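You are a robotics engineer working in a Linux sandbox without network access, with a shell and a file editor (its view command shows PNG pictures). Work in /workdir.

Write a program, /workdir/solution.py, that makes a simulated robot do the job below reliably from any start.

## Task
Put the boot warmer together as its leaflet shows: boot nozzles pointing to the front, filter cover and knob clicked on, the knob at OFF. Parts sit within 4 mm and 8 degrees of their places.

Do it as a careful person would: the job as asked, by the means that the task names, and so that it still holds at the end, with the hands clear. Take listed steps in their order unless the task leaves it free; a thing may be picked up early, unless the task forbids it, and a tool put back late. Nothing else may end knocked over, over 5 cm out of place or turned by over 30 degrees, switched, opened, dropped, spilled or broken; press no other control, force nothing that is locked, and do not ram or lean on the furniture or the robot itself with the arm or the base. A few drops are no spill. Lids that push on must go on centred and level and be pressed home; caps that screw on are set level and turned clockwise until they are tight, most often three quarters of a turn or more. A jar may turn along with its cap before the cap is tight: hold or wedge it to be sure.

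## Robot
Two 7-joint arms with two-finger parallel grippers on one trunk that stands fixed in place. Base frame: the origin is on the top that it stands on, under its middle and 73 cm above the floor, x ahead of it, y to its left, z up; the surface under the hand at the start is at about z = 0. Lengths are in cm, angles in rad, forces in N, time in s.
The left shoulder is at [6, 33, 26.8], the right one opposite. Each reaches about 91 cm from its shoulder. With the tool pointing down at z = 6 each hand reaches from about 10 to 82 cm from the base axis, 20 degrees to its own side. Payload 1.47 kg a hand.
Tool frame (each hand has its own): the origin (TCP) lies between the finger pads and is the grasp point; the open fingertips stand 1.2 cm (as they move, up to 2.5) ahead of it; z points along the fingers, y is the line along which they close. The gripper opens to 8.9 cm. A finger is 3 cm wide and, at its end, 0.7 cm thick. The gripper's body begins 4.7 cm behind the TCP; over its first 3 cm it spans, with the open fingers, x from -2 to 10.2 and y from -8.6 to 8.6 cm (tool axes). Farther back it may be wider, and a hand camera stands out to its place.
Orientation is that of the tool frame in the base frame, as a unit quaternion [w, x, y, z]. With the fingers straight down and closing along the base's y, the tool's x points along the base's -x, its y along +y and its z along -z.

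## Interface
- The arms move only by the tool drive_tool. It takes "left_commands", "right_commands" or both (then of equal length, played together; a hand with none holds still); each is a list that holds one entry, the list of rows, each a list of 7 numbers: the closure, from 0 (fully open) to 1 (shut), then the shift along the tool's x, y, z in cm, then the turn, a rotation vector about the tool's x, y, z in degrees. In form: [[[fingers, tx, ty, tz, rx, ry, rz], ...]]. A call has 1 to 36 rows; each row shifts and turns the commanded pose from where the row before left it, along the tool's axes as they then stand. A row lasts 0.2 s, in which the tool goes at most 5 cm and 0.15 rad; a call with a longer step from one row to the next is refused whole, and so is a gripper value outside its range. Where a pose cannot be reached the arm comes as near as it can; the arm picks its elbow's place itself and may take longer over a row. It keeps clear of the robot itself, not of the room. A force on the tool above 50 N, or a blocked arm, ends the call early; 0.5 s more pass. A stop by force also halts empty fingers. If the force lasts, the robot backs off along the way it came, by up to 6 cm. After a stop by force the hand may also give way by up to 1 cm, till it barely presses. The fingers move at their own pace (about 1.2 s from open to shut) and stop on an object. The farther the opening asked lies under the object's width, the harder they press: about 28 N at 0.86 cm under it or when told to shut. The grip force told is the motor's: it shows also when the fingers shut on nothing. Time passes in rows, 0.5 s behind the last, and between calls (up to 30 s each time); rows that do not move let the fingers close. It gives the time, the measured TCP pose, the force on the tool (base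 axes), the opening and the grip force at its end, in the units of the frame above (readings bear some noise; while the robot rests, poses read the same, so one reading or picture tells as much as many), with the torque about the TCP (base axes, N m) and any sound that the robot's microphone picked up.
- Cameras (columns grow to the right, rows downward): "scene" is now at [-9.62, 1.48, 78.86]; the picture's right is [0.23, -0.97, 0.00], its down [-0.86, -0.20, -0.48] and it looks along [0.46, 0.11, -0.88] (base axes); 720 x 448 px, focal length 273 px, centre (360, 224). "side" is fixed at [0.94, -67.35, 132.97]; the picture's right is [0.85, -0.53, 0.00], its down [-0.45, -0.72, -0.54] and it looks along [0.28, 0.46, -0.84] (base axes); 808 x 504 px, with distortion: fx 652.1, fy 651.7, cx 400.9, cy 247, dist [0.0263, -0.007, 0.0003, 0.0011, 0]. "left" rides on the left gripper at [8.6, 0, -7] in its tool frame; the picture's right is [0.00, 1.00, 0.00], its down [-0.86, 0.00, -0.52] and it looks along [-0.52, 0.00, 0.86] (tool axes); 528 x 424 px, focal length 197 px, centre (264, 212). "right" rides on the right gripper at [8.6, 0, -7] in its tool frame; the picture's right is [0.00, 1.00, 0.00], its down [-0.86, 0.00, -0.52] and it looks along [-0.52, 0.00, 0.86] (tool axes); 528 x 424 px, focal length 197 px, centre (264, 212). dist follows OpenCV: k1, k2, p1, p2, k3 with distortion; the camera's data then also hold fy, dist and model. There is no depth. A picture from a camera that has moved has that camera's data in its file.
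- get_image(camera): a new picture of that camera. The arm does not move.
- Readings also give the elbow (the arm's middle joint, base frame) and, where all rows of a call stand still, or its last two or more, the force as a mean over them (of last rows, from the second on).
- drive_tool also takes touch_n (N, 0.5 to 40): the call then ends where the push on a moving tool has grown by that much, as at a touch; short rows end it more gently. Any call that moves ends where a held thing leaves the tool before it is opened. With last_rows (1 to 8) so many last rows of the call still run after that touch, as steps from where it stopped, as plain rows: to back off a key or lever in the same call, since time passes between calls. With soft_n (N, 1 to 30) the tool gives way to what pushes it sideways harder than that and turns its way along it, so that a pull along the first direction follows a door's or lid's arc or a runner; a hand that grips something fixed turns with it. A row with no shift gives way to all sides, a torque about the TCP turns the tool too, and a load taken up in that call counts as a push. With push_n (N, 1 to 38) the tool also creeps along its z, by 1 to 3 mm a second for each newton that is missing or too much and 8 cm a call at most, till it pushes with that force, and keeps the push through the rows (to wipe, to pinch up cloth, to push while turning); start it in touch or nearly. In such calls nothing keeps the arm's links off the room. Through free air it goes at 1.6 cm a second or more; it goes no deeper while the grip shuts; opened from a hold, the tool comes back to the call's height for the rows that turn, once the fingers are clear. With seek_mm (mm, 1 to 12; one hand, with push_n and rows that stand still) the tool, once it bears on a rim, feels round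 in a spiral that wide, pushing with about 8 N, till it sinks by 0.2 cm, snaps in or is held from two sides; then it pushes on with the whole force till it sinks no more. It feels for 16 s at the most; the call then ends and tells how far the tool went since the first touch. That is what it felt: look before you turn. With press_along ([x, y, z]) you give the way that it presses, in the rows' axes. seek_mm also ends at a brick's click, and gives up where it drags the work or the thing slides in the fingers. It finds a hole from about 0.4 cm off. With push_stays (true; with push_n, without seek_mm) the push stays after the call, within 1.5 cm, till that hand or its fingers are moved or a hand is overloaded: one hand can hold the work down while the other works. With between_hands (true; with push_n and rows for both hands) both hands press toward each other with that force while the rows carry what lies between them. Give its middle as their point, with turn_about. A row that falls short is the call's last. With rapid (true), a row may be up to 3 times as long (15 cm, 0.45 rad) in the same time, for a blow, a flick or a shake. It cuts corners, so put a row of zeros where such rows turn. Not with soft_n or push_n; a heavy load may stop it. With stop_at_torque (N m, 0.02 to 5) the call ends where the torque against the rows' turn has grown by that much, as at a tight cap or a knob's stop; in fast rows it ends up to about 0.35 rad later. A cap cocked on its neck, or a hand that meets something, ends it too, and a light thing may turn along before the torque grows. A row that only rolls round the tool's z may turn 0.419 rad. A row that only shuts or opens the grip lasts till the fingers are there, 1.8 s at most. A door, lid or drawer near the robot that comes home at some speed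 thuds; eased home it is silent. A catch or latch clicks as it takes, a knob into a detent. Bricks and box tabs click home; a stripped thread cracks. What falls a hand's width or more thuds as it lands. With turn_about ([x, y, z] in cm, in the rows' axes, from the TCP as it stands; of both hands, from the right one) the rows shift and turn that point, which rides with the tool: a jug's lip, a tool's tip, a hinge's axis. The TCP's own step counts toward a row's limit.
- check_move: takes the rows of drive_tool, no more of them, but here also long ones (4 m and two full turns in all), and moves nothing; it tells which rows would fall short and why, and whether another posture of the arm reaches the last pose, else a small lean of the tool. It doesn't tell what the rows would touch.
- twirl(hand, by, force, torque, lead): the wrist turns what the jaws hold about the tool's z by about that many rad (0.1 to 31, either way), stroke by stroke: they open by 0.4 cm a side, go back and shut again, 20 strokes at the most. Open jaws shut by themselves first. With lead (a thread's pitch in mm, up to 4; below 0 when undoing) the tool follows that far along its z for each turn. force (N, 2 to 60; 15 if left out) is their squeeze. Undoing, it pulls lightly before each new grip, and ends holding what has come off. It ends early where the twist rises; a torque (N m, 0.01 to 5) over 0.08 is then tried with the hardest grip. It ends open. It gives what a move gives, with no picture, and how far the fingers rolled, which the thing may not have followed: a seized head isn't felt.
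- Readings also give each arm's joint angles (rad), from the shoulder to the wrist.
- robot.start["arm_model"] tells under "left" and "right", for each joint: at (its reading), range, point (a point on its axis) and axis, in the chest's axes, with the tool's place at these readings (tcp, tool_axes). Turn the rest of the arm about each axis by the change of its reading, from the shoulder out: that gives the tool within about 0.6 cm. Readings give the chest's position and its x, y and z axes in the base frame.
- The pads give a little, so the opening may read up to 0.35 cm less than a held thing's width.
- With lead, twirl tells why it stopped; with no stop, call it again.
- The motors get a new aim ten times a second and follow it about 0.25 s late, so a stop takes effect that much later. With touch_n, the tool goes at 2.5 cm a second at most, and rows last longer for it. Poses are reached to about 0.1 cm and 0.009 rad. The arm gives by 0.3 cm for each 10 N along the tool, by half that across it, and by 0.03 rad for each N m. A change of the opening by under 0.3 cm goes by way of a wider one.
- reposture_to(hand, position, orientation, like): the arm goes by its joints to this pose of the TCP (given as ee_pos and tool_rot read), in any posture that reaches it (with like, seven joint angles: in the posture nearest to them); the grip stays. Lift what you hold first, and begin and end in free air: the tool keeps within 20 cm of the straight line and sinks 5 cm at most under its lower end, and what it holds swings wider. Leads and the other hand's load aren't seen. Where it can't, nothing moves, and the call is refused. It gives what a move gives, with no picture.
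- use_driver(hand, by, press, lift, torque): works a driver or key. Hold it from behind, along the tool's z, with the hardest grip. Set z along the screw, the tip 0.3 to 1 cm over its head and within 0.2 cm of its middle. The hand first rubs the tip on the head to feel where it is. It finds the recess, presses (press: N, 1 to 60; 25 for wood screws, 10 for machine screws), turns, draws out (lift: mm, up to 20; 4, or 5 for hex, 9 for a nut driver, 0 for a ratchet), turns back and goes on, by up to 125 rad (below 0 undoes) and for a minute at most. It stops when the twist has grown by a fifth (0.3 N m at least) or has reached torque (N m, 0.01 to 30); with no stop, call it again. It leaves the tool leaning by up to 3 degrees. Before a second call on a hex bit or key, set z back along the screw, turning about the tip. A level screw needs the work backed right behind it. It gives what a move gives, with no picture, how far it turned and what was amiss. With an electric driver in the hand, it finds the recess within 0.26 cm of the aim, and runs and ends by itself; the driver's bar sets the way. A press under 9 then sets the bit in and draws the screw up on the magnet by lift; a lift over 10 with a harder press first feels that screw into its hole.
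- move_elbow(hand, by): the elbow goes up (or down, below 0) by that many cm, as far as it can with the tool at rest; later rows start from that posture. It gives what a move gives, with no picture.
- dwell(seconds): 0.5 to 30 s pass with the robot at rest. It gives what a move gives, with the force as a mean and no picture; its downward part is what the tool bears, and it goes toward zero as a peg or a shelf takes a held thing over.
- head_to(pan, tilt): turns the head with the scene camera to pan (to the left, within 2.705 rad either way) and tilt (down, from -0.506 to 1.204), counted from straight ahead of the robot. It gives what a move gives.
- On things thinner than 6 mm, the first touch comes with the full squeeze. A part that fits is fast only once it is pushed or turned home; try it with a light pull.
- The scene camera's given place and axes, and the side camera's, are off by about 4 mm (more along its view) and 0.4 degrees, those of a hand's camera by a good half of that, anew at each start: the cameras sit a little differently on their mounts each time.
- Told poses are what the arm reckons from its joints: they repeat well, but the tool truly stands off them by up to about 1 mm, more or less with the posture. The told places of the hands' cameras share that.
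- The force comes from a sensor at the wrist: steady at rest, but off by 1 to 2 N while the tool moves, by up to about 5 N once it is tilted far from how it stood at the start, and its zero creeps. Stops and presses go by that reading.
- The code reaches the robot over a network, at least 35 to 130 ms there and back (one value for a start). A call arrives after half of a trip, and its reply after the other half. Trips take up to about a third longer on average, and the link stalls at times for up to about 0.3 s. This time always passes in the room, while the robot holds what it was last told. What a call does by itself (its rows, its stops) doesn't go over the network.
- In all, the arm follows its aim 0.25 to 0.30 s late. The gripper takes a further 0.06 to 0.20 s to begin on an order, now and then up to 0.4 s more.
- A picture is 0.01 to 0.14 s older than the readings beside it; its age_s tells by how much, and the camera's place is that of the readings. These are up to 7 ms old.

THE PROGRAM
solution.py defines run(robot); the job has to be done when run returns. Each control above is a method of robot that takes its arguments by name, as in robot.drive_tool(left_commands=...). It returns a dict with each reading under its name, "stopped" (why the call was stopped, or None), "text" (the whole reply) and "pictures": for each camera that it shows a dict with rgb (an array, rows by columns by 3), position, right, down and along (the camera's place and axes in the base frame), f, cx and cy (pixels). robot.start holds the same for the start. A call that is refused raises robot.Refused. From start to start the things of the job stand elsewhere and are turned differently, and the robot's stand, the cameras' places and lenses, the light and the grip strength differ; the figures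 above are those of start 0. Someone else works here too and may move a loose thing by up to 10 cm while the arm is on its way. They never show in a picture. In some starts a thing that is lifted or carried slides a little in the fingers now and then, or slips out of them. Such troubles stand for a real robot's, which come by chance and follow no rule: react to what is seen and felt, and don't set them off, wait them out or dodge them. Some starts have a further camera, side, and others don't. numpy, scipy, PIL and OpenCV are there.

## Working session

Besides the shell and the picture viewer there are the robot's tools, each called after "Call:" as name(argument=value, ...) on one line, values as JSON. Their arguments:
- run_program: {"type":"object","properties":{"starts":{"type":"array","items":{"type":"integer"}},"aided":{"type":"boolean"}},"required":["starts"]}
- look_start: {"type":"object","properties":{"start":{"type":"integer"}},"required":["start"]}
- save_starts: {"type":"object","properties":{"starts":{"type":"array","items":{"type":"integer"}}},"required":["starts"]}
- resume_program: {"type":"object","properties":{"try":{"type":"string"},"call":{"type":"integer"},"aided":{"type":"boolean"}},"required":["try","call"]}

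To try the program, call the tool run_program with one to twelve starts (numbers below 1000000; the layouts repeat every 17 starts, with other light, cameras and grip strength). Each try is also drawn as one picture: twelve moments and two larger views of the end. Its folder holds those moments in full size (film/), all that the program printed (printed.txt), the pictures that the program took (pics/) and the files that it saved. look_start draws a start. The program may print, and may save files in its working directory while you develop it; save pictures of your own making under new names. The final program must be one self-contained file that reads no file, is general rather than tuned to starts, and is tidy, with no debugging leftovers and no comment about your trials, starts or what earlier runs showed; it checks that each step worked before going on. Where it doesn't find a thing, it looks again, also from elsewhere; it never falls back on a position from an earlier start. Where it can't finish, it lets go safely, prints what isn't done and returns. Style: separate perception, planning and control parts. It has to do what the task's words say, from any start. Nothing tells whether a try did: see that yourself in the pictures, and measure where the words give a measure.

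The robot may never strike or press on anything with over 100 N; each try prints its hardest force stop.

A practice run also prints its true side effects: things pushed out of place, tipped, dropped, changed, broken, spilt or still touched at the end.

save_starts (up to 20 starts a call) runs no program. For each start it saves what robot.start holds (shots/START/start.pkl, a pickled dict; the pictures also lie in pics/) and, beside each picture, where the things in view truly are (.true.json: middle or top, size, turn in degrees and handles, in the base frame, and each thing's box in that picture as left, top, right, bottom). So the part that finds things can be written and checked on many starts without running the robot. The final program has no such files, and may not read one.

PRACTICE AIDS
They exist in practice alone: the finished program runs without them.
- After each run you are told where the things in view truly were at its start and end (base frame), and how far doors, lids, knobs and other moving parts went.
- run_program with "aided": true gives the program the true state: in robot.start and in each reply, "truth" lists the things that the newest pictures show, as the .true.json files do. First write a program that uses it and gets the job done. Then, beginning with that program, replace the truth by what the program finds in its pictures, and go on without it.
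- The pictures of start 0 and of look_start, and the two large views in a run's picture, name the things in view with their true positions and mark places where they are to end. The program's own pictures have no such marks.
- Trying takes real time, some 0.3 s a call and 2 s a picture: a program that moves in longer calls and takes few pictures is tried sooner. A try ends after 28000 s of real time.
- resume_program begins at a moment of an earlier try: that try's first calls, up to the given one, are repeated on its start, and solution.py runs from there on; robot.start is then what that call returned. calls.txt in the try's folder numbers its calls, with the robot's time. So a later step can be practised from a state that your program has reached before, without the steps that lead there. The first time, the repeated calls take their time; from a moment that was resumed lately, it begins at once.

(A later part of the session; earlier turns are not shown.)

```bash
cd /workdir && for s in 34 35 36 37 38 41 42 43 45 46 49; do echo "== $s"; grep -n "RECOVER\|pop\|thud\|REFUSED\|DETOUR\|DRAG\|repos\|drift\|left the tool" runs/015_start$s/log.txt | cut -c1-200; done
```

```text
== 34
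1:    repos r like [-0.32 -0.01  0.    1.75  0.03  1.3  -0.32] got [-0.09 -0.   -0.22  1.75  0.03  1.3  -0.32]
2:    repos l like [-0.4   0.04  0.    1.69  0.04  1.31 -0.41] got [-0.16  0.04 -0.24  1.69  0.05  1.31 -0.41]
34:PLAN filter cover #66 10s: DETOUR left glove paddle [32.9 21.4  6. ] cost 4.8 w 1.8 slant 0/0 pt [0.  0.  6.6] goal [62.1 46.   0. ] back False
245:PLAN right glove paddle #360 17s: DETOUR right glove paddle [ 64.7 -36.8   1.3] cost 11.9 w 5.2 slant 24/24 pt [0.4 0.  6.2] goal [ 55.3 -64.6   1.8] back False
249:PLAN right glove paddle #371 10s: DETOUR right glove paddle [ 64.8 -36.8   1.3] cost 11.9 w 5.2 slant 24/24 pt [0.4 0.  6.2] goal [ 55.3 -64.6   1.8] back False
== 35
68:RECOVER #120 the drip trough isn't as it was [ 21.59 -38.55   2.41]
== 36
1:    repos r like [-0.32 -0.01  0.    1.75  0.03  1.3  -0.33] got [ 0.05 -0.   -0.36  1.75  0.03  1.3  -0.32]
2:    drift r [ 0.05 -0.   -0.36  1.75  0.03  1.3  -0.32] planned [-0.32 -0.01  0.    1.75  0.03  1.3  -0.33]
3:    repos l like [-0.4   0.04  0.    1.69  0.04  1.31 -0.4 ] got [-0.15  0.04 -0.25  1.69  0.06  1.31 -0.41]
222:PLAN right glove paddle #317 4s: DETOUR left glove paddle [17.  25.6  4.8] cost 6.2 w 1.8 slant 30/30 pt [0.  0.  7.6] goal [15.7 49.8  0. ] back False
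== 37
129:PLAN right upper boot tube #200 33s: DETOUR left boot tube [62.5 47.8  2.1] cost 6.7 w 4.2 slant 0/0 pt [0.  0.  3.8] goal [63.7 56.3  2.1] back False
133:PLAN right upper boot tube #209 22s: DETOUR left boot tube [62.5 47.7  2.1] cost 6.7 w 4.2 slant 0/0 pt [0.  0.  3.8] goal [63.7 56.3  2.1] back False
219:PLAN right glove tube #335 2s: DRAG left glove tube [15.1 25.5  1.5] cost 1.8 w 0 slant 30/30 pt [2.4 0.3 5. ] goal [17.8 13.3  1.5] back False
224:PLAN right glove tube #345 4s: DRAG left glove tube [15.1 25.5  1.5] cost 1.8 w 0 slant 30/30 pt [2.4 0.1 5.1] goal [17.8 13.3  1.5] back False
267:PLAN right glove paddle #425 15s: DETOUR right glove paddle [ 60.5 -22.8   1.3] cost 10.4 w 5.2 slant 9/9 pt [0.  0.  6.4] goal [ 53.8 -53.2   1.8] back False
271:PLAN right glove paddle #435 12s: DETOUR right glove paddle [ 60.5 -22.8   1.3] cost 10.4 w 5.2 slant 9/9 pt [0.  0.  6.4] goal [ 53.8 -53.2   1.8] back False
== 38
1:    repos r like [-0.32 -0.01  0.    1.75  0.03  1.3  -0.33] got [-0.09 -0.01 -0.22  1.75  0.03  1.3  -0.33]
2:    repos l like [-0.39  0.04  0.    1.7   0.04  1.31 -0.4 ] got [-0.17  0.04 -0.23  1.7   0.06  1.31 -0.41]
== 41
1:    repos r like [-0.32 -0.01  0.    1.75  0.03  1.3  -0.33] got [-0.08 -0.   -0.24  1.75  0.04  1.3  -0.33]
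2:    repos l like [-0.39  0.04  0.    1.7   0.04  1.31 -0.4 ] got [-0.18  0.04 -0.21  1.7   0.05  1.31 -0.41]
71:RECOVER #125 the drip trough isn't as it was [ 22.65 -25.33   2.44]
147:    #233 t407 l  [47.59 38.62 15.9 ] F [ 0.3  0.4 -0.1] gap 0.0  stopped in row 4 (left hand): the held thing left the tool; the commanded pose is now the measured one
148:RECOVER #233 the boot tube didn't come up [47.59 38.62  6.59]
== 42
1:    repos r like [-0.41  0.05  0.    1.68  0.04  1.31 -0.42] got [-0.18  0.06 -0.24  1.68  0.06  1.31 -0.43]
2:    repos l like [-0.3  -0.02  0.    1.76  0.03  1.3  -0.31] got [ 0.08 -0.02 -0.37  1.76  0.02  1.29 -0.3 ]
3:    drift l [ 0.08 -0.02 -0.37  1.76  0.02  1.29 -0.3 ] planned [-0.3  -0.02  0.    1.76  0.03  1.3  -0.31]
108:    #181 t318 r  [ 46.4  -31.43  17.11] F [2.1 0.3 3.8] gap 0.0  stopped in row 2 (right hand): the held thing left the tool; the commanded pose is now the measured one
109:RECOVER #181 the right hand didn't get through: stopped in row 2 (right hand): the held thing left the tool; the commanded pose is now the measured one None
137:    repos l like [ 0.72 -0.05  0.    1.89 -0.    1.3   0.73] got [ 0.39 -0.04  0.33  1.88  0.01  1.31  0.72]
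244:PLAN right glove paddle #357 8s: DETOUR right glove paddle [ 59.5 -35.    1.3] cost 11.7 w 5.2 slant 9/9 pt [0.  0.  6.4] goal [ 61.4 -59.7   1.8] back False
== 43
25:    #58 t114 l  [27.58 47.46 12.3 ] F [-0.2  0.3  0.7] gap 0.0  stopped in row 1 (left hand): the held thing left the tool; the commanded pose is now the measured one
26:RECOVER #58 the left hand didn't get through: stopped in row 1 (left hand): the held thing left the tool; the commanded pose is now the measured one None
39:    repos l like [-0.19 -0.06  0.    1.81  0.02  1.29 -0.2 ] got [ 0.03 -0.06 -0.21  1.81  0.01  1.29 -0.18]
69:    #130 t226 l  [33.91 16.36 11.34] F [-0.2  0.2  0. ] gap 4.39 pop 
73:RECOVER #132 a catch has come undone [34.42 11.97  8.19]
83:    #147 t249 l  [34.   16.18 15.8 ] F [ 0.  -0.4  0. ] gap 3.0 pop 
179:PLAN right upper boot tube #278 2s: DRAG right boot tube [ 11.7 -24.3   2.1] cost 1.7 w 0 slant 45/45 pt [-3.   0.1  5.4] goal [ 21.  -17.7   2.1] back False
187:PLAN right upper boot tube #297 10s: DETOUR right boot tube [ 15.8 -17.4   2.1] cost 8.3 w 4.2 slant 15/15 pt [0.  0.  4.8] goal [ 51.9 -45.5   2.1] back False
289:    repos l like [ 0.12 -0.04  0.02  1.63 -0.08  1.66 -0.47] got [ 0.47 -0.04 -0.32  1.63 -0.09  1.67 -0.46]
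== 45
1:    repos r like [-0.31 -0.01  0.    1.76  0.03  1.3  -0.32] got [-0.08 -0.01 -0.23  1.75  0.03  1.3  -0.32]
2:    repos l like [-0.4   0.05  0.    1.69  0.04  1.31 -0.41] got [-0.16  0.05 -0.25  1.69  0.06  1.31 -0.42]
44:    #88 t166 r touch_n=10 [33.76  8.41 11.33] F [-0.3 -0.5  0.5] gap 3.01 pop TOUCH
52:RECOVER #97 the timer knob isn't as it was [ 29.62 -39.99   2.15]
63:RECOVER #111 the fingers met something by the timer knob [ 29.56 -40.27   2.14]
74:RECOVER #125 the timer knob isn't as it was [ 29.49 -39.9    2.15]
85:RECOVER #139 the timer knob isn't as it was [ 32.44 -33.25   2.15]
150:    repos l like [-0.09  0.02  0.    2.03  0.    1.09 -0.54] got [ 0.23  0.02 -0.32  2.03  0.01  1.09 -0.54]
280:PLAN right glove paddle #411 11s: DETOUR left glove paddle [30.1 54.6  1.3] cost 8.7 w 5.2 slant 36/60 pt [0.7 0.  4.7] goal [59.9 48.1  0. ] back False
284:PLAN right glove paddle #417 9s: DETOUR left glove paddle [30.1 54.6  1.3] cost 8.7 w 5.2 slant 36/60 pt [0.7 0.  4.7] goal [59.9 48.1  0. ] back False
== 46
1:    repos r like [-0.33 -0.    0.    1.75  0.03  1.3  -0.33] got [-0.06 -0.   -0.26  1.75  0.04  1.29 -0.33]
35:RECOVER #76 the filter cover isn't as it was [27.4   4.95  2.3 ]
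56:    #104 t186 r  [ 33.92 -13.93  12.07] F [-0.1  0.1  0.6] gap 4.41 pop 
60:RECOVER #106 a catch has come undone [ 34.42 -18.02   8.22]
153:    repos l like [ 0.62  0.02  0.02  1.81  0.    1.31 -0.65] got [ 0.4   0.02  0.23  1.81  0.    1.31 -0.65]
165:PLAN right upper boot tube #243 14s: DETOUR left boot tube [10.6 -6.3  2.1] cost 7.5 w 4.2 slant 15/15 pt [0. 0. 6.] goal [65.8 21.7  2.1] back False
169:PLAN right upper boot tube #254 10s: DETOUR left boot tube [10.6 -6.2  2.1] cost 7.5 w 4.2 slant 15/15 pt [0. 0. 6.] goal [65.8 21.7  2.1] back False
== 49
67:RECOVER #119 the drip trough isn't as it was [ 26.72 -35.29   2.4 ]
200:PLAN right glove tube #291 3s: DRAG right glove tube [ 16.4 -26.9   1.5] cost 2.2 w 0 slant 30/30 pt [ 2.4 -0.3  4.7] goal [ 13.4 -20.3   1.5] back False
244:PLAN right glove paddle #369 1s: DRAG left glove paddle [63.6 16.1  1.3] cost 0.3 w 0 slant 15/15 pt [1.8 1.3 4.4] goal [56.9 26.9  1.8] back False
248:PLAN right glove paddle #380 1s: DRAG left glove paddle [63.6 16.2  1.3] cost 0.3 w 0 slant 15/15 pt [1.8 1.3 4.4] goal [56.9 27.   1.8] back False
256:PLAN right glove paddle #397 15s: DETOUR left glove paddle [61.5 27.7  1.3] cost 13.0 w 5.2 slant 9/9 pt [0.  0.  5.6] goal [60.  35.3  1.8] back False
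265:PLAN right glove paddle #416 10s: DETOUR left glove paddle [60.  40.   1.3] cost 8.9 w 5.2 slant 36/60 pt [0.7 0.  4.7] goal [60. 38.  0.] back False
269:PLAN right glove paddle #423 14s: DETOUR left glove paddle [60.  40.   1.3] cost 8.9 w 5.2 slant 36/60 pt [0.7 0.  4.7] goal [60. 38.  0.] back False
322:    repos r like [ 1.15 -0.02  0.    1.85 -0.36  1.36 -1.38] got [ 0.86 -0.02  0.28  1.85 -0.35  1.36 -1.4 ]
```

```bash
cd /workdir && sed -n '33,108p' runs/015_start45/log.txt | cut -c1-220
```

```text
  misfit air filter 0.11
PLAN filter cover #67 1s: right filter cover [27.5 25.1  2.3] cost 3.3 w 3.0 slant 0/0 pt [0.  2.1 1.2] goal [34.   6.3  8.2] back False
  polish filter cover v24 at [27.2 25.1  2.3] q 0.77 n 140 moved [0.26 0.2 ] err [-0.21  0.07  0.  ] yaw 0/0 tilt 0.0/0
  polish filter cover v24,25 at [27.2 25.1  2.3] q 0.82 n 329 moved [0.04 0.22] err [-0.18  0.09  0.01] yaw -0/0 tilt 0.2/0
    #78 t151 r touch_n=6 [27.28 27.22  4.31] F [-0.3 -0.6  0.1] gap 4.42  
  grip gap 3.01 F [ 0.1 -0.7  0.1]
  held filter cover v26 q 0.88 n 203 in tool [ 0.03 -0.06 -0.05] [ 0.1 -0.2 -0.1] err [-0.19  0.23  0.09] yaw -0/0 tilt 0.2/0
  base v26 q 0.80 n 366 at [34.21  2.18  1.23] 0.06 [[34.4, 2.0, 5.3]]
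  insert: home [33.77  8.45 11.25]
    #86 t162 r touch_n=5 [33.86  8.46 13.43] F [-0.4 -0.4  0. ] gap 3.01  
    #87 t165 r touch_n=5 [33.79  8.44 11.33] F [ 1.2  1.6 -1.6] gap 3.01 snap TOUCH
    #88 t166 r touch_n=10 [33.76  8.41 11.33] F [-0.3 -0.5  0.5] gap 3.01 pop TOUCH
    #89 t168 r touch_n=18 [33.77  8.42 11.32] F [ 0.3 -0.7  0.5] gap 3.01 snap TOUCH
  inserted 0
  base v27 q 0.82 n 344 at [34.18  2.13  1.24] 0.09 [[34.4, 2.0, 5.3]]
  standing filter cover v27 q 0.82 n 140 moved [ 0.02 -0.04  0.  ] [-0.6  0.  -0.1] err [-0.21  0.1   0.04] yaw -0/0 tilt 0.7/0
  misfit filter cover 0.11
PLAN knob #92 1s: right timer knob [ 29.6 -40.    2.2] cost 4.4 w 3.1 slant 0/0 pt [-1.   0.6  1.3] goal [33.7 -3.1  8.2] back False
  polish timer knob v28 at [ 29.7 -40.1   2.2] q 0.53 n 41 moved [  0.14 106.36] err [ 0.15  0.14 -0.05] yaw -98/262 tilt 0.0/0
RECOVER #97 the timer knob isn't as it was [ 29.62 -39.99   2.15]
INSPECT [ 29.62 -39.99   2.15]
  base v29,30,31 q 0.63 n 326 at [34.45  2.2   1.22] 0.08 []
  polish boot nozzle v29,30,31 at [ 38.1 -36.9   4.7] q 0.46 n 333 moved [0.14 0.57] err [ 0.11  0.14 -0.02] yaw 0/0 tilt 0.1/0
  polish drip trough v29,30,31 at [ 18.9 -41.1   1.9] q 0.56 n 913 moved [0.28 0.36] err [-0.06  0.05 -0.17] yaw 146/-34 tilt 7.1/8
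  polish timer knob v29,30,31 at [ 29.7 -40.1   2.1] q 0.33 n 116 moved [  0.12 106.88] err [ 0.08  0.1  -0.05] yaw -98/262 tilt 0.0/0
  polish boot tube v29,30,31 at [ 32.3 -45.2   5.4] q 0.41 n 470 moved [0.16 1.06] err [ 0.18  0.08 -0.01] yaw 4/94 tilt 0.1/0
PLAN knob #104 9s: right timer knob [ 29.7 -40.1   2.1] cost 5.4 w 3.1 slant 0/0 pt [-1.1  0.3  1.3] goal [34.  -3.   8.2] back False
  polish timer knob v32 at [ 29.6 -40.3   2.1] q 0.59 n 40 moved [0.2  0.87] err [-0.03 -0.08 -0.05] yaw -98/262 tilt 0.0/0
  polish timer knob v32,33 at [ 29.6 -40.3   2.1] q 0.59 n 115 moved [0.02 0.17] err [-0.04 -0.07 -0.06] yaw -98/262 tilt 0.0/0
    #111 t204 r touch_n=6 [ 30.04 -39.31   6.07] F [-0.2 -0.2  1.8] gap 4.42  TOUCH
RECOVER #111 the fingers met something by the timer knob [ 29.56 -40.27   2.14]
INSPECT [ 29.56 -40.27   2.14]
  base v34,35,36 q 0.57 n 492 at [34.38  2.29  1.17] 0.40 []
  polish boot nozzle v34,35,36 at [ 38.1 -36.8   4.7] q 0.41 n 335 moved [0.01 0.04] err [ 0.12  0.15 -0.01] yaw 0/0 tilt 0.0/0
  polish drip trough v34,35,36 at [ 18.9 -41.    1.9] q 0.56 n 876 moved [0.04 1.32] err [-0.1   0.05 -0.15] yaw 146/-34 tilt 7.8/8
  polish timer knob v34,35,36 at [ 29.5 -40.2   2.1] q 0.32 n 115 moved [0.11 0.2 ] err [-0.08  0.03 -0.05] yaw -98/262 tilt 0.0/0
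  polish boot tube v34,35,36 at [ 32.3 -45.2   5.4] q 0.45 n 447 moved [0.02 0.42] err [ 0.19  0.06 -0.01] yaw 5/94 tilt 0.1/0
  polish timer knob v34,35,36 at [ 29.4 -40.    2.1] q 0.34 n 114 moved [  1.21 175.77] err [-0.22  0.17 -0.05] yaw -92/262 tilt 0.0/0
  find_parts v34,35,36 1s thorough False wanted 1 left []
PLAN knob #119 9s: right timer knob [ 29.4 -40.    2.1] cost 5.1 w 3.1 slant 0/0 pt [-0.6  0.2  1.1] goal [33.9 -2.9  8.2] back False
  polish timer knob v37 at [ 29.5 -39.9   2.2] q 0.56 n 37 moved [0.17 5.24] err [-0.11  0.3  -0.05] yaw -97/262 tilt 0.0/0
RECOVER #125 the timer knob isn't as it was [ 29.49 -39.9    2.15]
INSPECT [ 29.49 -39.9    2.15]
  base v39,40,41 q 0.64 n 326 at [34.44  2.3   1.17] 0.22 []
  polish boot nozzle v39,40,41 at [ 38.1 -36.8   4.7] q 0.44 n 336 moved [0.03 0.05] err [ 0.14  0.15 -0.01] yaw 0/0 tilt 0.0/0
  polish drip trough v39,40,41 at [ 18.9 -41.1   1.9] q 0.56 n 882 moved [0.06 1.29] err [-0.06  0.02 -0.18] yaw 146/-34 tilt 7.0/8
  polish boot tube v39,40,41 at [ 32.3 -45.2   5.4] q 0.40 n 474 moved [0.02 0.13] err [ 0.21  0.07 -0.01] yaw 5/94 tilt 0.1/0
  polish timer knob v39,40,41 at [ 29.7 -38.6   2.1] q 0.11 n 115 moved [1.28 1.79] err [-2.61 -5.33 -0.05] yaw -99/255 tilt 0.0/0
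  polish timer knob v39,40,41 at [ 32.1 -33.1   2.1] q 0.33 n 122 moved [  0.19 110.38] err [-0.18  0.16 -0.05] yaw -100/255 tilt 0.0/0
  find_parts v39,40,41 1s thorough False wanted 1 left []
PLAN knob #133 1s: right timer knob [ 32.1 -33.1   2.1] cost 2.1 w 3.1 slant 0/0 pt [0.  0.  1.1] goal [34.  -2.9  8.2] back False
  polish timer knob v42 at [ 32.4 -33.2   2.2] q 0.49 n 17 moved [0.34 5.98] err [ 0.14  0.05 -0.05] yaw -106/255 tilt 0.0/0
RECOVER #139 the timer knob isn't as it was [ 32.44 -33.25   2.15]
INSPECT [ 32.44 -33.25   2.15]
  base v44,45,46 q 0.67 n 399 at [34.36  2.29  1.16] -0.01 []
  polish boot nozzle v44,45,46 at [ 38.1 -36.8   4.7] q 0.47 n 323 moved [0.09 0.17] err [ 0.06  0.18 -0.01] yaw 0/0 tilt 0.0/0
  polish drip trough v44,45,46 at [ 18.9 -41.2   2. ] q 0.54 n 694 moved [0.18 0.85] err [-0.11 -0.1  -0.06] yaw 146/-34 tilt 7.4/8
  polish boot tube v44,45,46 at [ 25.3 -24.1   6.6] q 0.52 n 481 moved [0.18 0.01] err [-0.03  0.24 -0.01] yaw 17/-73 tilt 0.0/0
  polish boot tube v44,45,46 at [ 32.2 -45.2   5.4] q 0.42 n 503 moved [0.14 0.62] err [ 0.07  0.07 -0.02] yaw 5/94 tilt 0.0/0
  polish glove paddle v44,45,46 at [ 33.2 -21.1   5.9] q 0.51 n 404 moved [0.15 0.47] err [ 0.04  0.15 -0.05] yaw -10/-10 tilt 0.0/0
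  polish timer knob v44,45,46 at [ 32.4 -33.2   2.1] q 0.34 n 116 moved [0.1  1.47] err [ 0.1   0.15 -0.05] yaw -107/255 tilt 0.0/0
PLAN knob #147 3s: left timer knob [ 32.4 -33.2   2.1] cost 3.0 w 3.1 slant 15/15 pt [-0.1 -0.1  1.5] goal [33.9 -2.9  8.2] back False
  polish timer knob v47 at [ 32.4 -33.3   2.2] q 0.60 n 35 moved [0.18 3.26] err [ 0.06 -0.03 -0.05] yaw -104/255 tilt 0.0/0
  polish timer knob v47,48 at [ 32.4 -33.3   2.1] q 0.68 n 96 moved [0.02 0.84] err [ 0.08 -0.03 -0.05] yaw -105/255 tilt 0.0/0
    #157 t291 l touch_n=6 [ 32.22 -32.69   4.49] F [ 0.6 -0.2 -0.6] gap 4.51  
  grip gap 3.07 F [ 0.5 -0.1 -0.3]
  held timer knob v49 q 0.57 n 72 in tool [ 0.06 -0.05  0.06] [-1.   4.  -0.8] err [ 0.06  0.03 -0.05] yaw 1/1 tilt 4.2/0
  base v49 q 0.88 n 539 at [34.47  1.99  1.23] 0.08 [[34.4, 2.0, 5.3]]
  held timer knob v50 q 0.56 n 72 in tool [ 0.09  0.02 -0.07] [-0.2  0.2 -0.4] err [ 0.1   0.05 -0.04] yaw 0/0 tilt 0.2/4
  base v50 q 0.89 n 549 at [34.47  2.01  1.24] 0.08 [[34.4, 2.0, 5.3]]
  held timer knob v51,52 q 0.55 n 86 in tool [ 0.01 -0.02 -0.05] [-1.6 -0.8  0.1] err [0.1  0.06 0.  ] yaw -0/0 tilt 2.0/4
  base v51,52 q 0.68 n 942 at [34.47  2.    1.24] 0.10 [[34.4, 2.0, 5.3]]
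  insert: home [33.52 -3.63 11.47]
    #177 t324 l touch_n=5 [33.54 -3.64 13.25] F [ 0.1  0.7 -0.7] gap 3.07  
    #178 t327 l touch_n=5 [33.52 -3.54 11.51] F [-0.7  1.8 -1.1] gap 3.07 snap TOUCH
    #179 t328 l touch_n=10 [33.53 -3.55 11.47] F [-1.3  2.5 -0.1] gap 3.07  TOUCH
```

```bash
cd /workdir && sed -n '56,92p' runs/015_start43/log.txt | cut -c1-200; echo; sed -n '42,80p' runs/015_start46/log.txt | cut -c1-200
```

```text
  misfit air filter 0.08
PLAN filter cover #112 1s: left filter cover [27.4 35.   2.3] cost 2.7 w 3.0 slant 15/15 pt [ 0.  -0.6  1.4] goal [33.9 16.2  8.2] back False
  polish filter cover v41 at [27.4 35.   2.3] q 0.83 n 146 moved [0.03 0.06] err [ 0.   -0.02  0.  ] yaw 0/0 tilt 0.0/0
  polish filter cover v41,42 at [27.4 35.   2.3] q 0.87 n 348 moved [0.02 0.13] err [-0.   -0.01  0.02] yaw -0/0 tilt 0.1/0
    #119 t208 l touch_n=6 [27.39 34.85  4.32] F [-0.3  0.3  0. ] gap 4.39  
  grip gap 3.0 F [-0.6  0.1  0. ]
  held filter cover v43 q 0.88 n 228 in tool [ 0.11 -0.05 -0.12] [ 0.1 -0.  -0.1] err [ 0.07 -0.15  0.03] yaw -180/180 tilt 0.1/0
  base v43 q 0.91 n 390 at [34.43 11.94  1.21] 0.12 [[34.4, 12.0, 5.3]]
  insert: home [33.88 16.38 11.27]
    #127 t220 l touch_n=5 [33.87 16.37 13.54] F [-0.6 -0.4 -0.1] gap 3.0  
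    #128 t223 l touch_n=5 [33.94 16.41 11.69] F [-1.  -0.2 -0.1] gap 3.0  TOUCH
    #129 t224 l touch_n=10 [33.91 16.36 11.34] F [-0.7 -0.1  0. ] gap 3.0 snap TOUCH
  inserted 0
    #130 t226 l  [33.91 16.36 11.34] F [-0.2  0.2  0. ] gap 4.39 pop 
  base v44 q 0.88 n 435 at [34.41 11.96  1.19] 0.08 [[34.4, 12.0, 5.3]]
  standing filter cover v44 q 0.85 n 146 moved [-0.    0.03  0.01] [ 0.4  0.3 -0.2] err [ 0.01 -0.   -0.  ] yaw 180/180 tilt 0.5/0
  misfit filter cover 0.08
RECOVER #132 a catch has come undone [34.42 11.97  8.19]
INSPECT [34.42 11.97  8.19]
  base v45,46,47 q 0.86 n 1375 at [34.4  11.99  1.17] 0.04 [[34.4, 12.0, 5.3]]
  polish filter cover v45,46,47 at [33.9 16.2  9.3] q 0.87 n 353 moved [0.05 0.29] err [0.01 0.01 0.01] yaw 180/180 tilt 0.0/0
PLAN filter cover #138 1s: left filter cover [33.9 16.2  9.3] cost 0.8 w 3.0 slant 0/0 pt [0.  0.  1.2] goal [33.9 16.2  8.2] back False
  polish filter cover v48 at [33.9 16.2  9.3] q 0.87 n 149 moved [0.01 0.07] err [0.01 0.02 0.  ] yaw 180/180 tilt 0.0/0
  polish filter cover v48,49 at [33.9 16.2  9.3] q 0.87 n 357 moved [0.04 0.1 ] err [ 0.04 -0.    0.01] yaw 180/180 tilt 0.1/0
    #144 t245 l touch_n=6 [33.99 16.13 11.36] F [-0.3 -0.2 -0.4] gap 4.39  
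    #145 t247 l  [33.91 16.12 11.39] F [-3.2 -0.4  1.1] gap 3.0 snap 
  grip gap 3.0 F [-3.3 -0.4  1. ]
    #147 t249 l  [34.   16.18 15.8 ] F [ 0.  -0.4  0. ] gap 3.0 pop 
  held filter cover v50 q 0.88 n 224 in tool [ 0.04 -0.04 -0.01] [-0.1  0.1 -0.4] err [ 0.02 -0.09  0.1 ] yaw -179/181 tilt 0.2/0
  base v50 q 0.90 n 407 at [34.41 11.94  1.19] 0.04 [[34.4, 12.0, 5.3]]
  insert: home [33.88 16.17 11.25]
    #150 t253 l touch_n=5 [33.87 16.21 13.48] F [-0.4 -0.1 -0.1] gap 3.0  
    #151 t256 l touch_n=5 [33.91 16.15 11.36] F [-0.5 -0.4 -2. ] gap 3.0 snap TOUCH
    #152 t257 l touch_n=10 [33.9  16.15 11.36] F [-0.6 -0.4  0. ] gap 3.0  TOUCH
  inserted 0
  base v51 q 0.88 n 435 at [34.41 11.97  1.2 ] 0.04 [[34.4, 12.0, 5.3]]
  standing filter cover v51 q 0.85 n 148 moved [0.   0.04 0.01] [ 0.4  0.3 -0.1] err [0.03 0.01 0.01] yaw 180/180 tilt 0.6/0

PLAN filter cover #84 0s: right filter cover [31.5 13.1  2.3] cost 0.9 w 3.0 slant 0/0 pt [0.  0.  1.2] goal [ 33.9 -13.8   8.3] back False
  polish filter cover v29 at [31.5 13.   2.3] q 0.80 n 145 moved [0.05 0.11] err [-0.01 -0.06  0.  ] yaw -2/-2 tilt 0.0/0
  polish filter cover v29,30 at [31.5 13.   2.3] q 0.84 n 345 moved [0.03 0.08] err [ 0.   -0.07  0.02] yaw -2/-2 tilt 0.1/0
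    #91 t169 r touch_n=6 [31.47 13.02  4.34] F [ 0.2 -0.1  0.3] gap 4.41  
  grip gap 3.0 F [ 0.  -0.2  0.1]
  held filter cover v31 q 0.87 n 204 in tool [0.1  0.01 0.7 ] [-0.  -1.2 -0. ] err [0.05 0.02 0.09] yaw 0/0 tilt 1.2/1
  base v31 q 0.83 n 428 at [ 34.43 -18.     1.23] 0.07 [[34.4, -18.0, 5.3]]
  held filter cover v32 q 0.88 n 205 in tool [-0.02  0.04 -0.03] [ 0.1 -0.   0. ] err [0.03 0.03 0.15] yaw 0/0 tilt 0.3/0
  base v32 q 0.82 n 422 at [ 34.46 -18.01   1.23] 0.08 [[34.4, -18.0, 5.3]]
  insert: home [ 33.9  -13.96  11.97]
    #101 t180 r touch_n=5 [ 33.9  -13.99  14.24] F [-0.3  0.1  0.1] gap 3.0  
    #102 t183 r touch_n=5 [ 33.92 -13.93  12.07] F [ 0.9  0.9 -2.4] gap 3.0 snap TOUCH
    #103 t185 r touch_n=10 [ 33.92 -13.93  12.07] F [-0.7 -0.2  0.5] gap 3.0  TOUCH
  inserted 0
    #104 t186 r  [ 33.92 -13.93  12.07] F [-0.1  0.1  0.6] gap 4.41 pop 
  base v33 q 0.80 n 377 at [ 34.41 -18.01   1.22] 0.12 [[34.4, -18.0, 5.3]]
  standing filter cover v33 q 0.82 n 140 moved [ 0.   -0.02  0.01] [-0.  -0.1 -0.1] err [ 0.01 -0.05  0.03] yaw -0/0 tilt 0.1/0
  misfit filter cover 0.06
RECOVER #106 a catch has come undone [ 34.42 -18.02   8.22]
INSPECT [ 34.42 -18.02   8.22]
  base v34,35,36 q 0.79 n 1379 at [ 34.38 -18.02   1.22] 0.11 [[34.4, -18.0, 5.3]]
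  polish filter cover v34,35,36 at [ 33.9 -13.8   9.3] q 0.79 n 366 moved [0.05 0.08] err [-0.03 -0.04  0.05] yaw 0/0 tilt 0.0/0
PLAN filter cover #112 1s: right filter cover [ 33.9 -13.8   9.3] cost 0.7 w 3.0 slant 0/0 pt [0.  0.  1.2] goal [ 33.9 -13.8   8.2] back False
  polish filter cover v37 at [ 33.9 -13.8   9.3] q 0.84 n 145 moved [0.06 0.17] err [ 0.   -0.05  0.  ] yaw -0/0 tilt 0.0/0
  polish filter cover v37,38 at [ 33.9 -13.9   9.3] q 0.86 n 345 moved [0.04 0.03] err [ 0.03 -0.05  0.02] yaw -0/0 tilt 0.0/0
    #118 t206 r touch_n=6 [ 33.94 -13.86  11.27] F [-0.1  0.2  0.4] gap 4.41  
  grip gap 3.0 F [-0.2  0.2  0.4]
  held filter cover v39 q 0.89 n 217 in tool [ 0.06  0.03 -0.13] [ 0.1  0.4 -0.1] err [ 0.02 -0.01  0.17] yaw 0/0 tilt 0.8/1
  base v39 q 0.83 n 421 at [ 34.44 -18.     1.25] 0.14 [[34.4, -18.0, 5.3]]
  insert: home [ 33.91 -13.87  11.19]
    #124 t213 r touch_n=5 [ 33.9  -13.91  13.48] F [-0.1  0.1  0.2] gap 3.0  
    #125 t216 r touch_n=5 [ 33.91 -13.84  11.31] F [ 1.3  1.  -2.5] gap 3.0 snap TOUCH
    #126 t218 r touch_n=10 [ 33.92 -13.84  11.31] F [-0.5 -0.4  0.5] gap 3.0  TOUCH
  inserted 0
  base v40 q 0.80 n 387 at [ 34.39 -18.05   1.23] 0.17 [[34.4, -18.0, 5.3]]
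  standing filter cover v40 q 0.83 n 145 moved [-0.   -0.03  0.01] [ 0.  -0.1 -0.1] err [-0.02 -0.09  0.04] yaw 0/0 tilt 0.1/0
  misfit filter cover 0.07
PLAN knob #129 3s: right timer knob [ 26.8 -59.3   2.1] cost 1.1 w 3.1 slant 0/0 pt [0.  0.  1.1] goal [ 33.9 -23.3   8.2] back False
  polish timer knob v41 at [ 26.8 -59.3   2.2] q 0.50 n 36 moved [0.06 0.4 ] err [ 0.1  -0.09 -0.05] yaw 24/25 tilt 0.0/0
```

```bash
cd /workdir && sed -n 1,400p src/s20_perception.py
```

```text
# ======================================================================================
# Perception: colours, outlines, and the search for things in the hand cameras' pictures
# ======================================================================================

# Colours against the table's: the ranges of tint, warmth and brightness (all logarithms), and how they fade out.
PALETTE = {
    "table": ((-0.03, 0.005, 0.012), (-0.025, 0.015, 0.02), (-1.5, 0.3, 0.2)),
    "wood": ((0.085, 0.17, 0.03), (0.22, 0.46, 0.045), (-1.6, 0.3, 0.2)),
    "dark": ((0.045, 0.07, 0.016), (-0.07, 0.06, 0.04), (-4.0, -0.65, 0.1)),
    "grey": ((0.045, 0.08, 0.016), (-0.07, 0.08, 0.04), (-4.0, 0.12, 0.12)),
    "white": ((0.04, 0.1, 0.025), (0.0, 0.1, 0.04), (0.1, 0.9, 0.1)),
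    "teal": ((-1.6, -0.35, 0.09), (0.0, 0.25, 0.08), (-3.5, -0.3, 0.2)),
    "orange": ((0.38, 0.7, 0.06), (0.35, 1.1, 0.12), (-2.5, 0.1, 0.2)),
}
PART_COLOURS = ("grey", "white", "teal", "orange")


def shades(rgb):
    """Tint, warmth and brightness."""
    red, green, blue = np.moveaxis(np.log(rgb + 4.0), -1, 0)
    return np.stack([red - green + 0.4 * (blue - green), green - blue, (red + green + blue) / 3], -1)


@dataclass(eq=False)
class Camera:
    """What has been learnt about a hand's camera: how it sits on its mount, and how the table looks to it."""
    correction: np.ndarray = field(default_factory=pose)
    table: np.ndarray = None


class View:
    """A picture from a hand's camera. The robot's boxes say what of the robot was in the way."""

    def __init__(self, picture, camera, tool, robot):
        axes = np.array([picture["right"], picture["down"], picture["along"]]).T
        self.told = pose(Rotation.from_matrix(axes).as_matrix(), picture["position"])
        self.camera, self.tool, self.robot = camera, tool, robot
        self.rgb, self.focal = picture["rgb"], picture["f"]
        self.centre = np.array([picture["cx"], picture["cy"]]) - 0.5
        self.size = np.array(self.rgb.shape[1::-1])

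    @property
    def pose(self):
        return self.told @ self.camera.correction

    @property
    def eye(self):
        return self.pose[:3, 3]

    def project(self, points):
        """Pixels and depths."""
        local = apply(inverse(self.pose), points)
        return local[..., :2] / np.maximum(local[..., 2:], 0.1) * self.focal + self.centre, local[..., 2]

    def frames(self, pixels, depth):
        return (depth > 1) & ((pixels > 3) & (pixels < self.size - 4)).all(-1)

    def sees(self, points, blockers=Boxes()):
        seen = self.frames(*self.project(points))
        seen[seen] = ~(self.robot + blockers).hide(self.eye, points[seen])
        return seen

    def read(self, image, points):
        """An image's values where the points show."""
        column, row = np.moveaxis(np.clip(self.project(points)[0].round(), 0, self.size - 1).astype(int), -1, 0)
        return image[row, column]

    def smooth(self, sigma):
        return cv2.GaussianBlur(self.rgb.astype(np.float32), (0, 0), sigma)

    @cached_property
    def sharp(self):
        return self.smooth(0.6)

    @cached_property
    def likenesses(self):
        """How well each pixel matches each colour, from 0 to 255."""
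        image = self.smooth(0.9)
        channels = cv2.split(shades(image) - self.camera.table.astype(np.float32))
        grain, images = (1.0 / (image[..., 1] + 4)) ** 2, {}
        for name, ranges in PALETTE.items():
            off = sum((values - np.clip(values, low, high)) ** 2 / (fade ** 2 + grain)
                      for values, (low, high, fade) in zip(channels, ranges))
            images[name] = (255 * np.exp(-off / 2)).astype(np.uint8)
        return images

    @cached_property
    def shares(self):
        """How likely each pixel is to show each colour rather than another, from 0 to 255."""
        names = ("table", "wood", *PART_COLOURS)
        total = sum(self.likeness(name) for name in names) + 0.02
        return {name: (self.likenesses[name] / total).astype(np.uint8) for name in names}

    def likeness(self, colour):
        return self.likenesses[colour] * np.float32(1 / 255)

    def share(self, *colours):
        return sum(self.shares[name] * np.float32(1 / 255) for name in colours)


def ground_grid(x_range, y_range, step, z=0.0):
    x, y = np.meshgrid(np.arange(*x_range, step), np.arange(*y_range, step), indexing="ij")
    return np.stack([x, y, np.full(x.shape, float(z))], -1)


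def learn_table_colour(camera, views):
    """Takes the table's colour from the ground right before the robot."""
    points = ground_grid((9, 21), (-40, 40), 0.7).reshape(-1, 3)
    samples = np.concatenate([shades(view.read(view.smooth(1.5), points[view.sees(points, COLUMNS + MAST)]))
                              for view in views if view.camera is camera])
    middle = np.median(samples, 0)
    for width in (0.06, 0.03, 0.02):
        plain = samples[np.linalg.norm(samples[:, :2] - middle[:2], axis=1) < width]
        middle = np.median(plain, 0)
    camera.table = np.r_[middle[:2], np.percentile(plain[:, 2], 60)]


def mosaic(views, points, image_of, blockers=Boxes()):
    """The mean of some image over the views that see each point, and how many do."""
    flat = points.reshape(-1, 3)
    total, count = np.zeros(len(flat)), np.zeros(len(flat))
    for view in views:
        seen = view.sees(flat, blockers)
        total[seen] += view.read(image_of(view), flat[seen])
        count += seen
    return (total / np.maximum(count, 1)).reshape(points.shape[:-1]), count.reshape(points.shape[:-1])


# ---- Outlines ----------------------------------------------------------------------

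RIM, CREASE, MARK = range(3)
SURE = 0.33  # a fit of this quality is taken for the thing itself
FAIR = 0.26  # this will do for a thing that is expected there
LIKELY = 0.2  # and this for one that has just been seen there


def outline(shape, T, view, blockers):
    """The visible points on a shape's lines, with their pixels, outward normals and type of line."""
    eye = apply(inverse(T), view.eye)
    facing = np.einsum("ekj,ej->ek", shape.edge_normals, eye - shape.edges[:, 0]) > 0
    rim = facing[:, 0] != facing[:, 1]
    drawn = rim | (shape.is_crease & facing[:, 0])
    marked = np.einsum("ij,ij->i", shape.mark_normals, unit(eye - shape.marks[:, 0])) > 0.25
    lines = np.concatenate([np.where(facing[:, 0, None, None], shape.edges, shape.edges[:, ::-1])[drawn],
                            shape.marks[marked]])
    types = np.r_[np.where(rim[drawn], RIM, CREASE), np.full(marked.sum(), MARK)]
    ends, depth = view.project(apply(T, lines))
    run = ends[:, 1] - ends[:, 0]
    length = np.linalg.norm(run, axis=1)
    counts = np.where((length > 1.5) & (depth.max(1) > 1), np.clip(length / 3, 1, 80), 0).astype(int)
    line = np.repeat(np.arange(len(lines)), counts)
    along = (np.arange(len(line)) - np.repeat(np.cumsum(counts) - counts, counts) + 0.5) / counts[line]
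    points = lines[line, 0] + along[:, None] * (lines[line, 1] - lines[line, 0])
    keep = view.sees(apply(T, points), blockers) & ~shape.hides(eye, points)
    line, points = line[keep], apply(T, points[keep])
    pixels = view.project(points)[0]
    tangents = unit(view.project(points + 0.1 * unit(lines[line, 1] - lines[line, 0]) @ T[:3, :3].T)[0] - pixels)
    return points, pixels, tangents @ np.array([[0, 1], [-1, 0]]), types[line]


def sample(image, pixels):
    return cv2.remap(image, pixels.astype(np.float32), None, cv2.INTER_LINEAR, borderMode=cv2.BORDER_REPLICATE)


class Tracer:
    """Looks for a shape's lines in one view."""

    def __init__(self, shape, view, blockers, colour=None):
        self.shape, self.view, self.blockers, self.colour = shape, view, blockers, colour

    def measure(self, T, reach):
        """For each point on the lines: the pixels to the nearest edge, its trust, and how a twist changes that."""
        points, pixels, normals, types = outline(self.shape, T, self.view, self.blockers)
        if not len(points):
            return np.zeros(0), np.zeros(0), np.zeros((0, 6))
        steps = np.arange(-reach - 1, reach + 1.01, 0.5)
        across = pixels[:, None] + steps[:, None] * normals[:, None]
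        tangents = normals[:, None, ::-1] * [1, -1]
        before, on, after = (sample(self.view.sharp, across + k * tangents) for k in (-1.2, 0, 1.2))
        profile = (before + on + after) / 3
        slope = profile[:, 2:] - profile[:, :-2]
        strength = np.where((types == MARK)[:, None], np.maximum(slope.sum(2), 0) / 1.7, np.linalg.norm(slope, axis=2))
        skew = np.linalg.norm(after - before, axis=2)[:, 1:-1] / 2.4
        trust = strength ** 2 / (strength ** 2 + 4 * skew ** 2 + (2 + 0.03 * profile[:, 1:-1].mean(2)) ** 2)
        appeal = np.sqrt(strength) * trust * np.exp(-0.5 * (steps[1:-1] / reach) ** 2)
        if self.colour:
            mask = self.view.shares[self.colour]
            inside, outside = (sample(mask, across[:, 1:-1] + k * normals[:, None]) / 255 for k in (-1.5, 1.5))
            appeal *= np.where((types == RIM)[:, None], 0.35 + np.maximum(inside - outside, -0.25), 1)
        peak = (strength[:, 1:-1] >= strength[:, :-2]) & (strength[:, 1:-1] > strength[:, 2:])
        row, best = np.arange(len(points)), np.where(peak, appeal[:, 1:-1], -1).argmax(1) + 1
        low, top, high = (strength[row, best + k] for k in (-1, 0, 1))
        offsets = steps[best + 1] + np.clip(0.25 * (low - high) / np.minimum(low - 2 * top + high, -1e-6), -0.5, 0.5)
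        depth = self.view.project(points)[1]
        lean = -((pixels - self.view.centre) * normals).sum(1)
        pull = np.c_[normals * self.view.focal, lean] / depth[:, None] @ self.view.pose[:3, :3].T
        levers = points - apply(T, self.shape.middle)
        return offsets, trust[row, best] * peak.any(1), np.c_[pull, np.cross(levers, pull)]

    def _zoom(self, T):
        """Near the camera, the same error of the model spans more pixels."""
        return np.clip(24 / np.linalg.norm(apply(T, self.shape.middle) - self.view.eye), 1, 2)

    def equations(self, T, reach):
        reach *= self._zoom(T)
        offsets, trust, J = self.measure(T, reach)
        weights = trust / (1 + (offsets / (0.35 * reach)) ** 2) ** 2
        return (J.T * weights) @ J, J.T @ (weights * offsets)

    def support(self, T):
        """How many of the line's points lie on an edge, and how many there are."""
        zoom = self._zoom(T)
        offsets, trust, _ = self.measure(T, 1.5 * zoom)
        return (trust * np.exp(-0.5 * (offsets / (0.6 * zoom)) ** 2)).sum(), len(offsets)

    def strays(self, T):
        """How many points of the outline have something else than the shape's colour just inside."""
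        _, pixels, normals, types = outline(self.shape, T, self.view, self.blockers)
        inside = (pixels - 2.5 * normals)[types == RIM]
        colours = ("grey", "white") if self.colour in ("grey", "white") else (self.colour,)
        return (1 - sample(self.view.share(*colours), inside[:, None])).sum() if len(inside) else 0


def stiffness(shifts, degrees, axes=np.eye(3)):
    """How firmly a pose is believed, given its spreads along and about three axes."""
    frame = np.kron(np.eye(2), axes)
    return frame @ np.diag(np.r_[np.broadcast_to(shifts, 3), np.radians(np.broadcast_to(degrees, 3))] ** -2.0) @ frame.T


@dataclass
class Fit:
    pose: np.ndarray
    hits: float
    points: int
    doubt: float = 0.0

    @property
    def quality(self):
        return self.hits / (self.points + 10)

    @property
    def merit(self):
        return self.hits - 0.3 * self.points - self.doubt


def fit(tracers, guess, belief, reaches=(5, 4, 3, 2, 1.5, 1.5), believed=None):
    """The pose near a guess at which a shape's lines lie on the pictures' edges."""
    T, middle = guess, tracers[0].shape.middle
    believed = guess if believed is None else believed
    for reach in reaches:
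        A, b = (sum(terms) for terms in zip(*(tracer.equations(T, reach) for tracer in tracers)))
        twist = np.linalg.solve(A + belief, b + belief @ twist_between(T, believed, middle))
        T = nudge(T, twist, apply(T, middle))
    return Fit(T, *np.sum([tracer.support(T) for tracer in tracers], 0))


def calibrate(views, base):
    """Sets how the cameras sit on their mounts so that all views agree on the base. Gives the base's fit."""
    cameras, trials = list(dict.fromkeys(view.camera for view in views)), []
    for x, y in itertools.product((-0.6, 0.6, 0), repeat=2):
        found = adjust(views, cameras, base @ shift(x, y))
        trials.append((found, [camera.correction for camera in cameras]))
        best, corrections = max(trials, key=lambda trial: trial[0].merit)
        base = best.pose
    for camera, correction in zip(cameras, corrections):
        camera.correction = correction
    return best


def adjust(views, cameras, base):
    """Moves the base and the cameras together, from a guess and from their told places, till they agree."""
    for camera in cameras:
        camera.correction = pose()
    tracers = [Tracer(BASE, view, Boxes()) for view in views]
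    level = shift(*base[:2, 3], BOARD_TOP) @ turn(Z, heading(base[:3, 0]))
    size = 6 + 6 * len(cameras)
    for reach in (9, 7, 6, 5, 4, 3, 2, 1.5, 1.5):
        A, b, pivot = np.zeros((size, size)), np.zeros(size), apply(base, BASE.middle)
        A[:6, :6] = stiffness((5, 5, 0.03), (0.05, 0.05, 10))
        b[:6] = A[:6, :6] @ twist_between(base, level, BASE.middle)
        for k, camera in enumerate(cameras, 1):
            own = slice(6 * k, 6 * k + 6)
            A[own, own] = stiffness(0.1, 0.12)
            b[own] = A[own, own] @ twist_between(camera.correction, pose())
            for tracer in (t for t in tracers if t.view.camera is camera):
                R = tracer.view.pose[:3, :3]
                M = np.zeros((6, size))
                M[:, :6], M[:, own] = np.eye(6), -np.kron(np.eye(2), R)
                M[:3, 6 * k + 3:6 * k + 6] = -np.cross(R.T, pivot - tracer.view.eye).T
                A_view, b_view = tracer.equations(base, reach)
                A, b = A + M.T @ A_view @ M, b + M.T @ b_view
        twists = np.linalg.solve(A, b).reshape(-1, 6)
        base = nudge(base, twists[0], pivot)
        for camera, twist in zip(cameras, twists[1:]):
            camera.correction = camera.correction @ nudge(pose(), twist, np.zeros(3))
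    return Fit(base, *np.sum([tracer.support(base) for tracer in tracers], 0))


# ---- The base, the board and the room ------------------------------------------------

def match_rectangle(evidence, grid, half_x, half_y):
    """Where an upright rectangle is best filled by the evidence, with little of it around."""
    step = grid[1, 0, 0] - grid[0, 0, 0]
    reach = np.hypot(half_x, half_y) + 4
    around = ground_grid((-reach // step * step, reach + step), (-reach // step * step, reach + step), step)
    best = (-np.inf, None)
    for yaw in range(-90, 90, 3):
        beyond = (np.abs(apply(turn(Z, -yaw), around)[..., :2]) - (half_x, half_y)).max(2)
        kernel = np.where(beyond < 0, 1.0, np.where(beyond < 3, -1.0, 0.0))
        anchor = np.unravel_index(np.linalg.norm(around, axis=2).argmin(), beyond.shape)[::-1]
        score = cv2.filter2D(evidence, -1, kernel, anchor=tuple(map(int, anchor)), borderType=cv2.BORDER_CONSTANT)
        if score.max() > best[0]:
            best = score.max(), shift(*grid.reshape(-1, 3)[score.argmax(), :2]) @ turn(Z, yaw)
    return best[1]


def find_base(views, blockers=COLUMNS + MAST):
    grid = ground_grid((8, 75), (-65, 65), 0.8, BOARD_TOP + BASE_TOP)
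    dark, count = mosaic(views, grid, lambda view: view.share("grey"), blockers)
    spot = shift(z=BOARD_TOP) @ match_rectangle((2 * dark - 1) * (count > 0), grid, 10, 15)
    return fit_base(views, [spot @ S for S in spins(2)], blockers)


def fit_base(views, guesses, blockers):
    """The base's best fit from starting points in and around the guesses."""
    tracers = [Tracer(BASE, view, blockers, "grey") for view in views if view.sees(apply(guesses[0], BASE.vertices)).any()]
    belief = stiffness((3, 3, 0.1), (0.2, 0.2, 10))
    return max((fit(tracers, guess @ shift(x, y), belief) for guess in guesses
                for x, y in itertools.product((-0.8, 0, 0.8), repeat=2)), key=lambda found: found.merit)


def find_board(views, base):
    blockers = COLUMNS + MAST + BASE_BOXES.at(base)
    grid = ground_grid((8, 75), (-85, 85), 0.8, BOARD_TOP)
    wood, _ = mosaic(views, grid, lambda view: view.share("wood") - view.share("table"), blockers)
    spot = match_rectangle(wood, grid, 16.5, 44)
    spot = max((spot @ S for S in spins(2)), key=lambda T: T[:3, 0] @ base[:3, 0])
    tracers = [Tracer(BOARD, view, blockers, "wood") for view in views]
    return fit(tracers, spot, stiffness((3, 3, 0.02), (0.02, 0.02, 5)), (8, 6, 4, 3, 2, 1.5))


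def find_leaflet(views, board):
    """The leaflet's stand, somewhere behind the board."""
    panel = apply(LEAFLET_PANEL, ground_grid((-21, 21.1), (1, 30), 1.5)[..., [2, 0, 1]].reshape(-1, 3))
    spots = [board @ shift(x, y) for x in np.arange(14, 30, 0.8) for y in np.arange(-24, 24.1, 0.8)]
    points = np.array([apply(spot, panel) for spot in spots])
    score = np.zeros(len(spots))
    for view in views:
        paper = view.share("white") - 3 * view.share("table", "wood")
        score += (view.read(paper, points) * view.frames(*view.project(points))).sum(1)
    tracers = [Tracer(LEAFLET, view, BOARD_BOXES.at(board), "white") for view in views]
    belief = stiffness((2, 2, 0.05), (0.1, 0.1, 8))
    found = max((fit(tracers, spots[score.argmax()] @ shift(x) @ LEAFLET_PANEL, belief, (8, 6, 4, 3, 2, 1.5))
                 for x in (-1.5, 0, 1.5)), key=lambda f: f.merit)
    return found.pose @ inverse(LEAFLET_PANEL), found.quality


def find_table(views, board):
    """The table top as far as it is seen, as a box."""
    grid = ground_grid((-50, 60), (-100, 100), 1.0)
    share, _ = mosaic(views, apply(board, grid), lambda view: view.share("table"), COLUMNS + MAST)
    x, y, _ = grid[ndimage.binary_opening(share > 0.6, np.ones((3, 3)))].T
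    return Boxes.spanning((x.min() - 0.5, x.max() + 0.5, y.min() - 0.5, y.max() + 0.5, -5, 0)).at(board)


@dataclass(eq=False)
class Thing:
    kind: Kind
    pose: np.ndarray
    inspected: bool = False

    @property
    def boxes(self):
        return self.kind.boxes.at(self.pose)

    @property
    def middle(self):
        return apply(self.pose, self.kind.shape.middle)


def boxes_of(things):
    return sum((thing.boxes for thing in things), Boxes())


@dataclass
class Scene:
    """Where things are. The poses of fitted parts are kept in the base's frame, under their places."""
    base: np.ndarray
    board: np.ndarray
    leaflet: np.ndarray
    table: Boxes
    clutter: Boxes = field(default_factory=Boxes)
    loose: list = field(default_factory=list)
    fitted: dict = field(default_factory=dict)

    @property
    def ground(self):
        return self.table + BOARD_BOXES.at(self.board)
```

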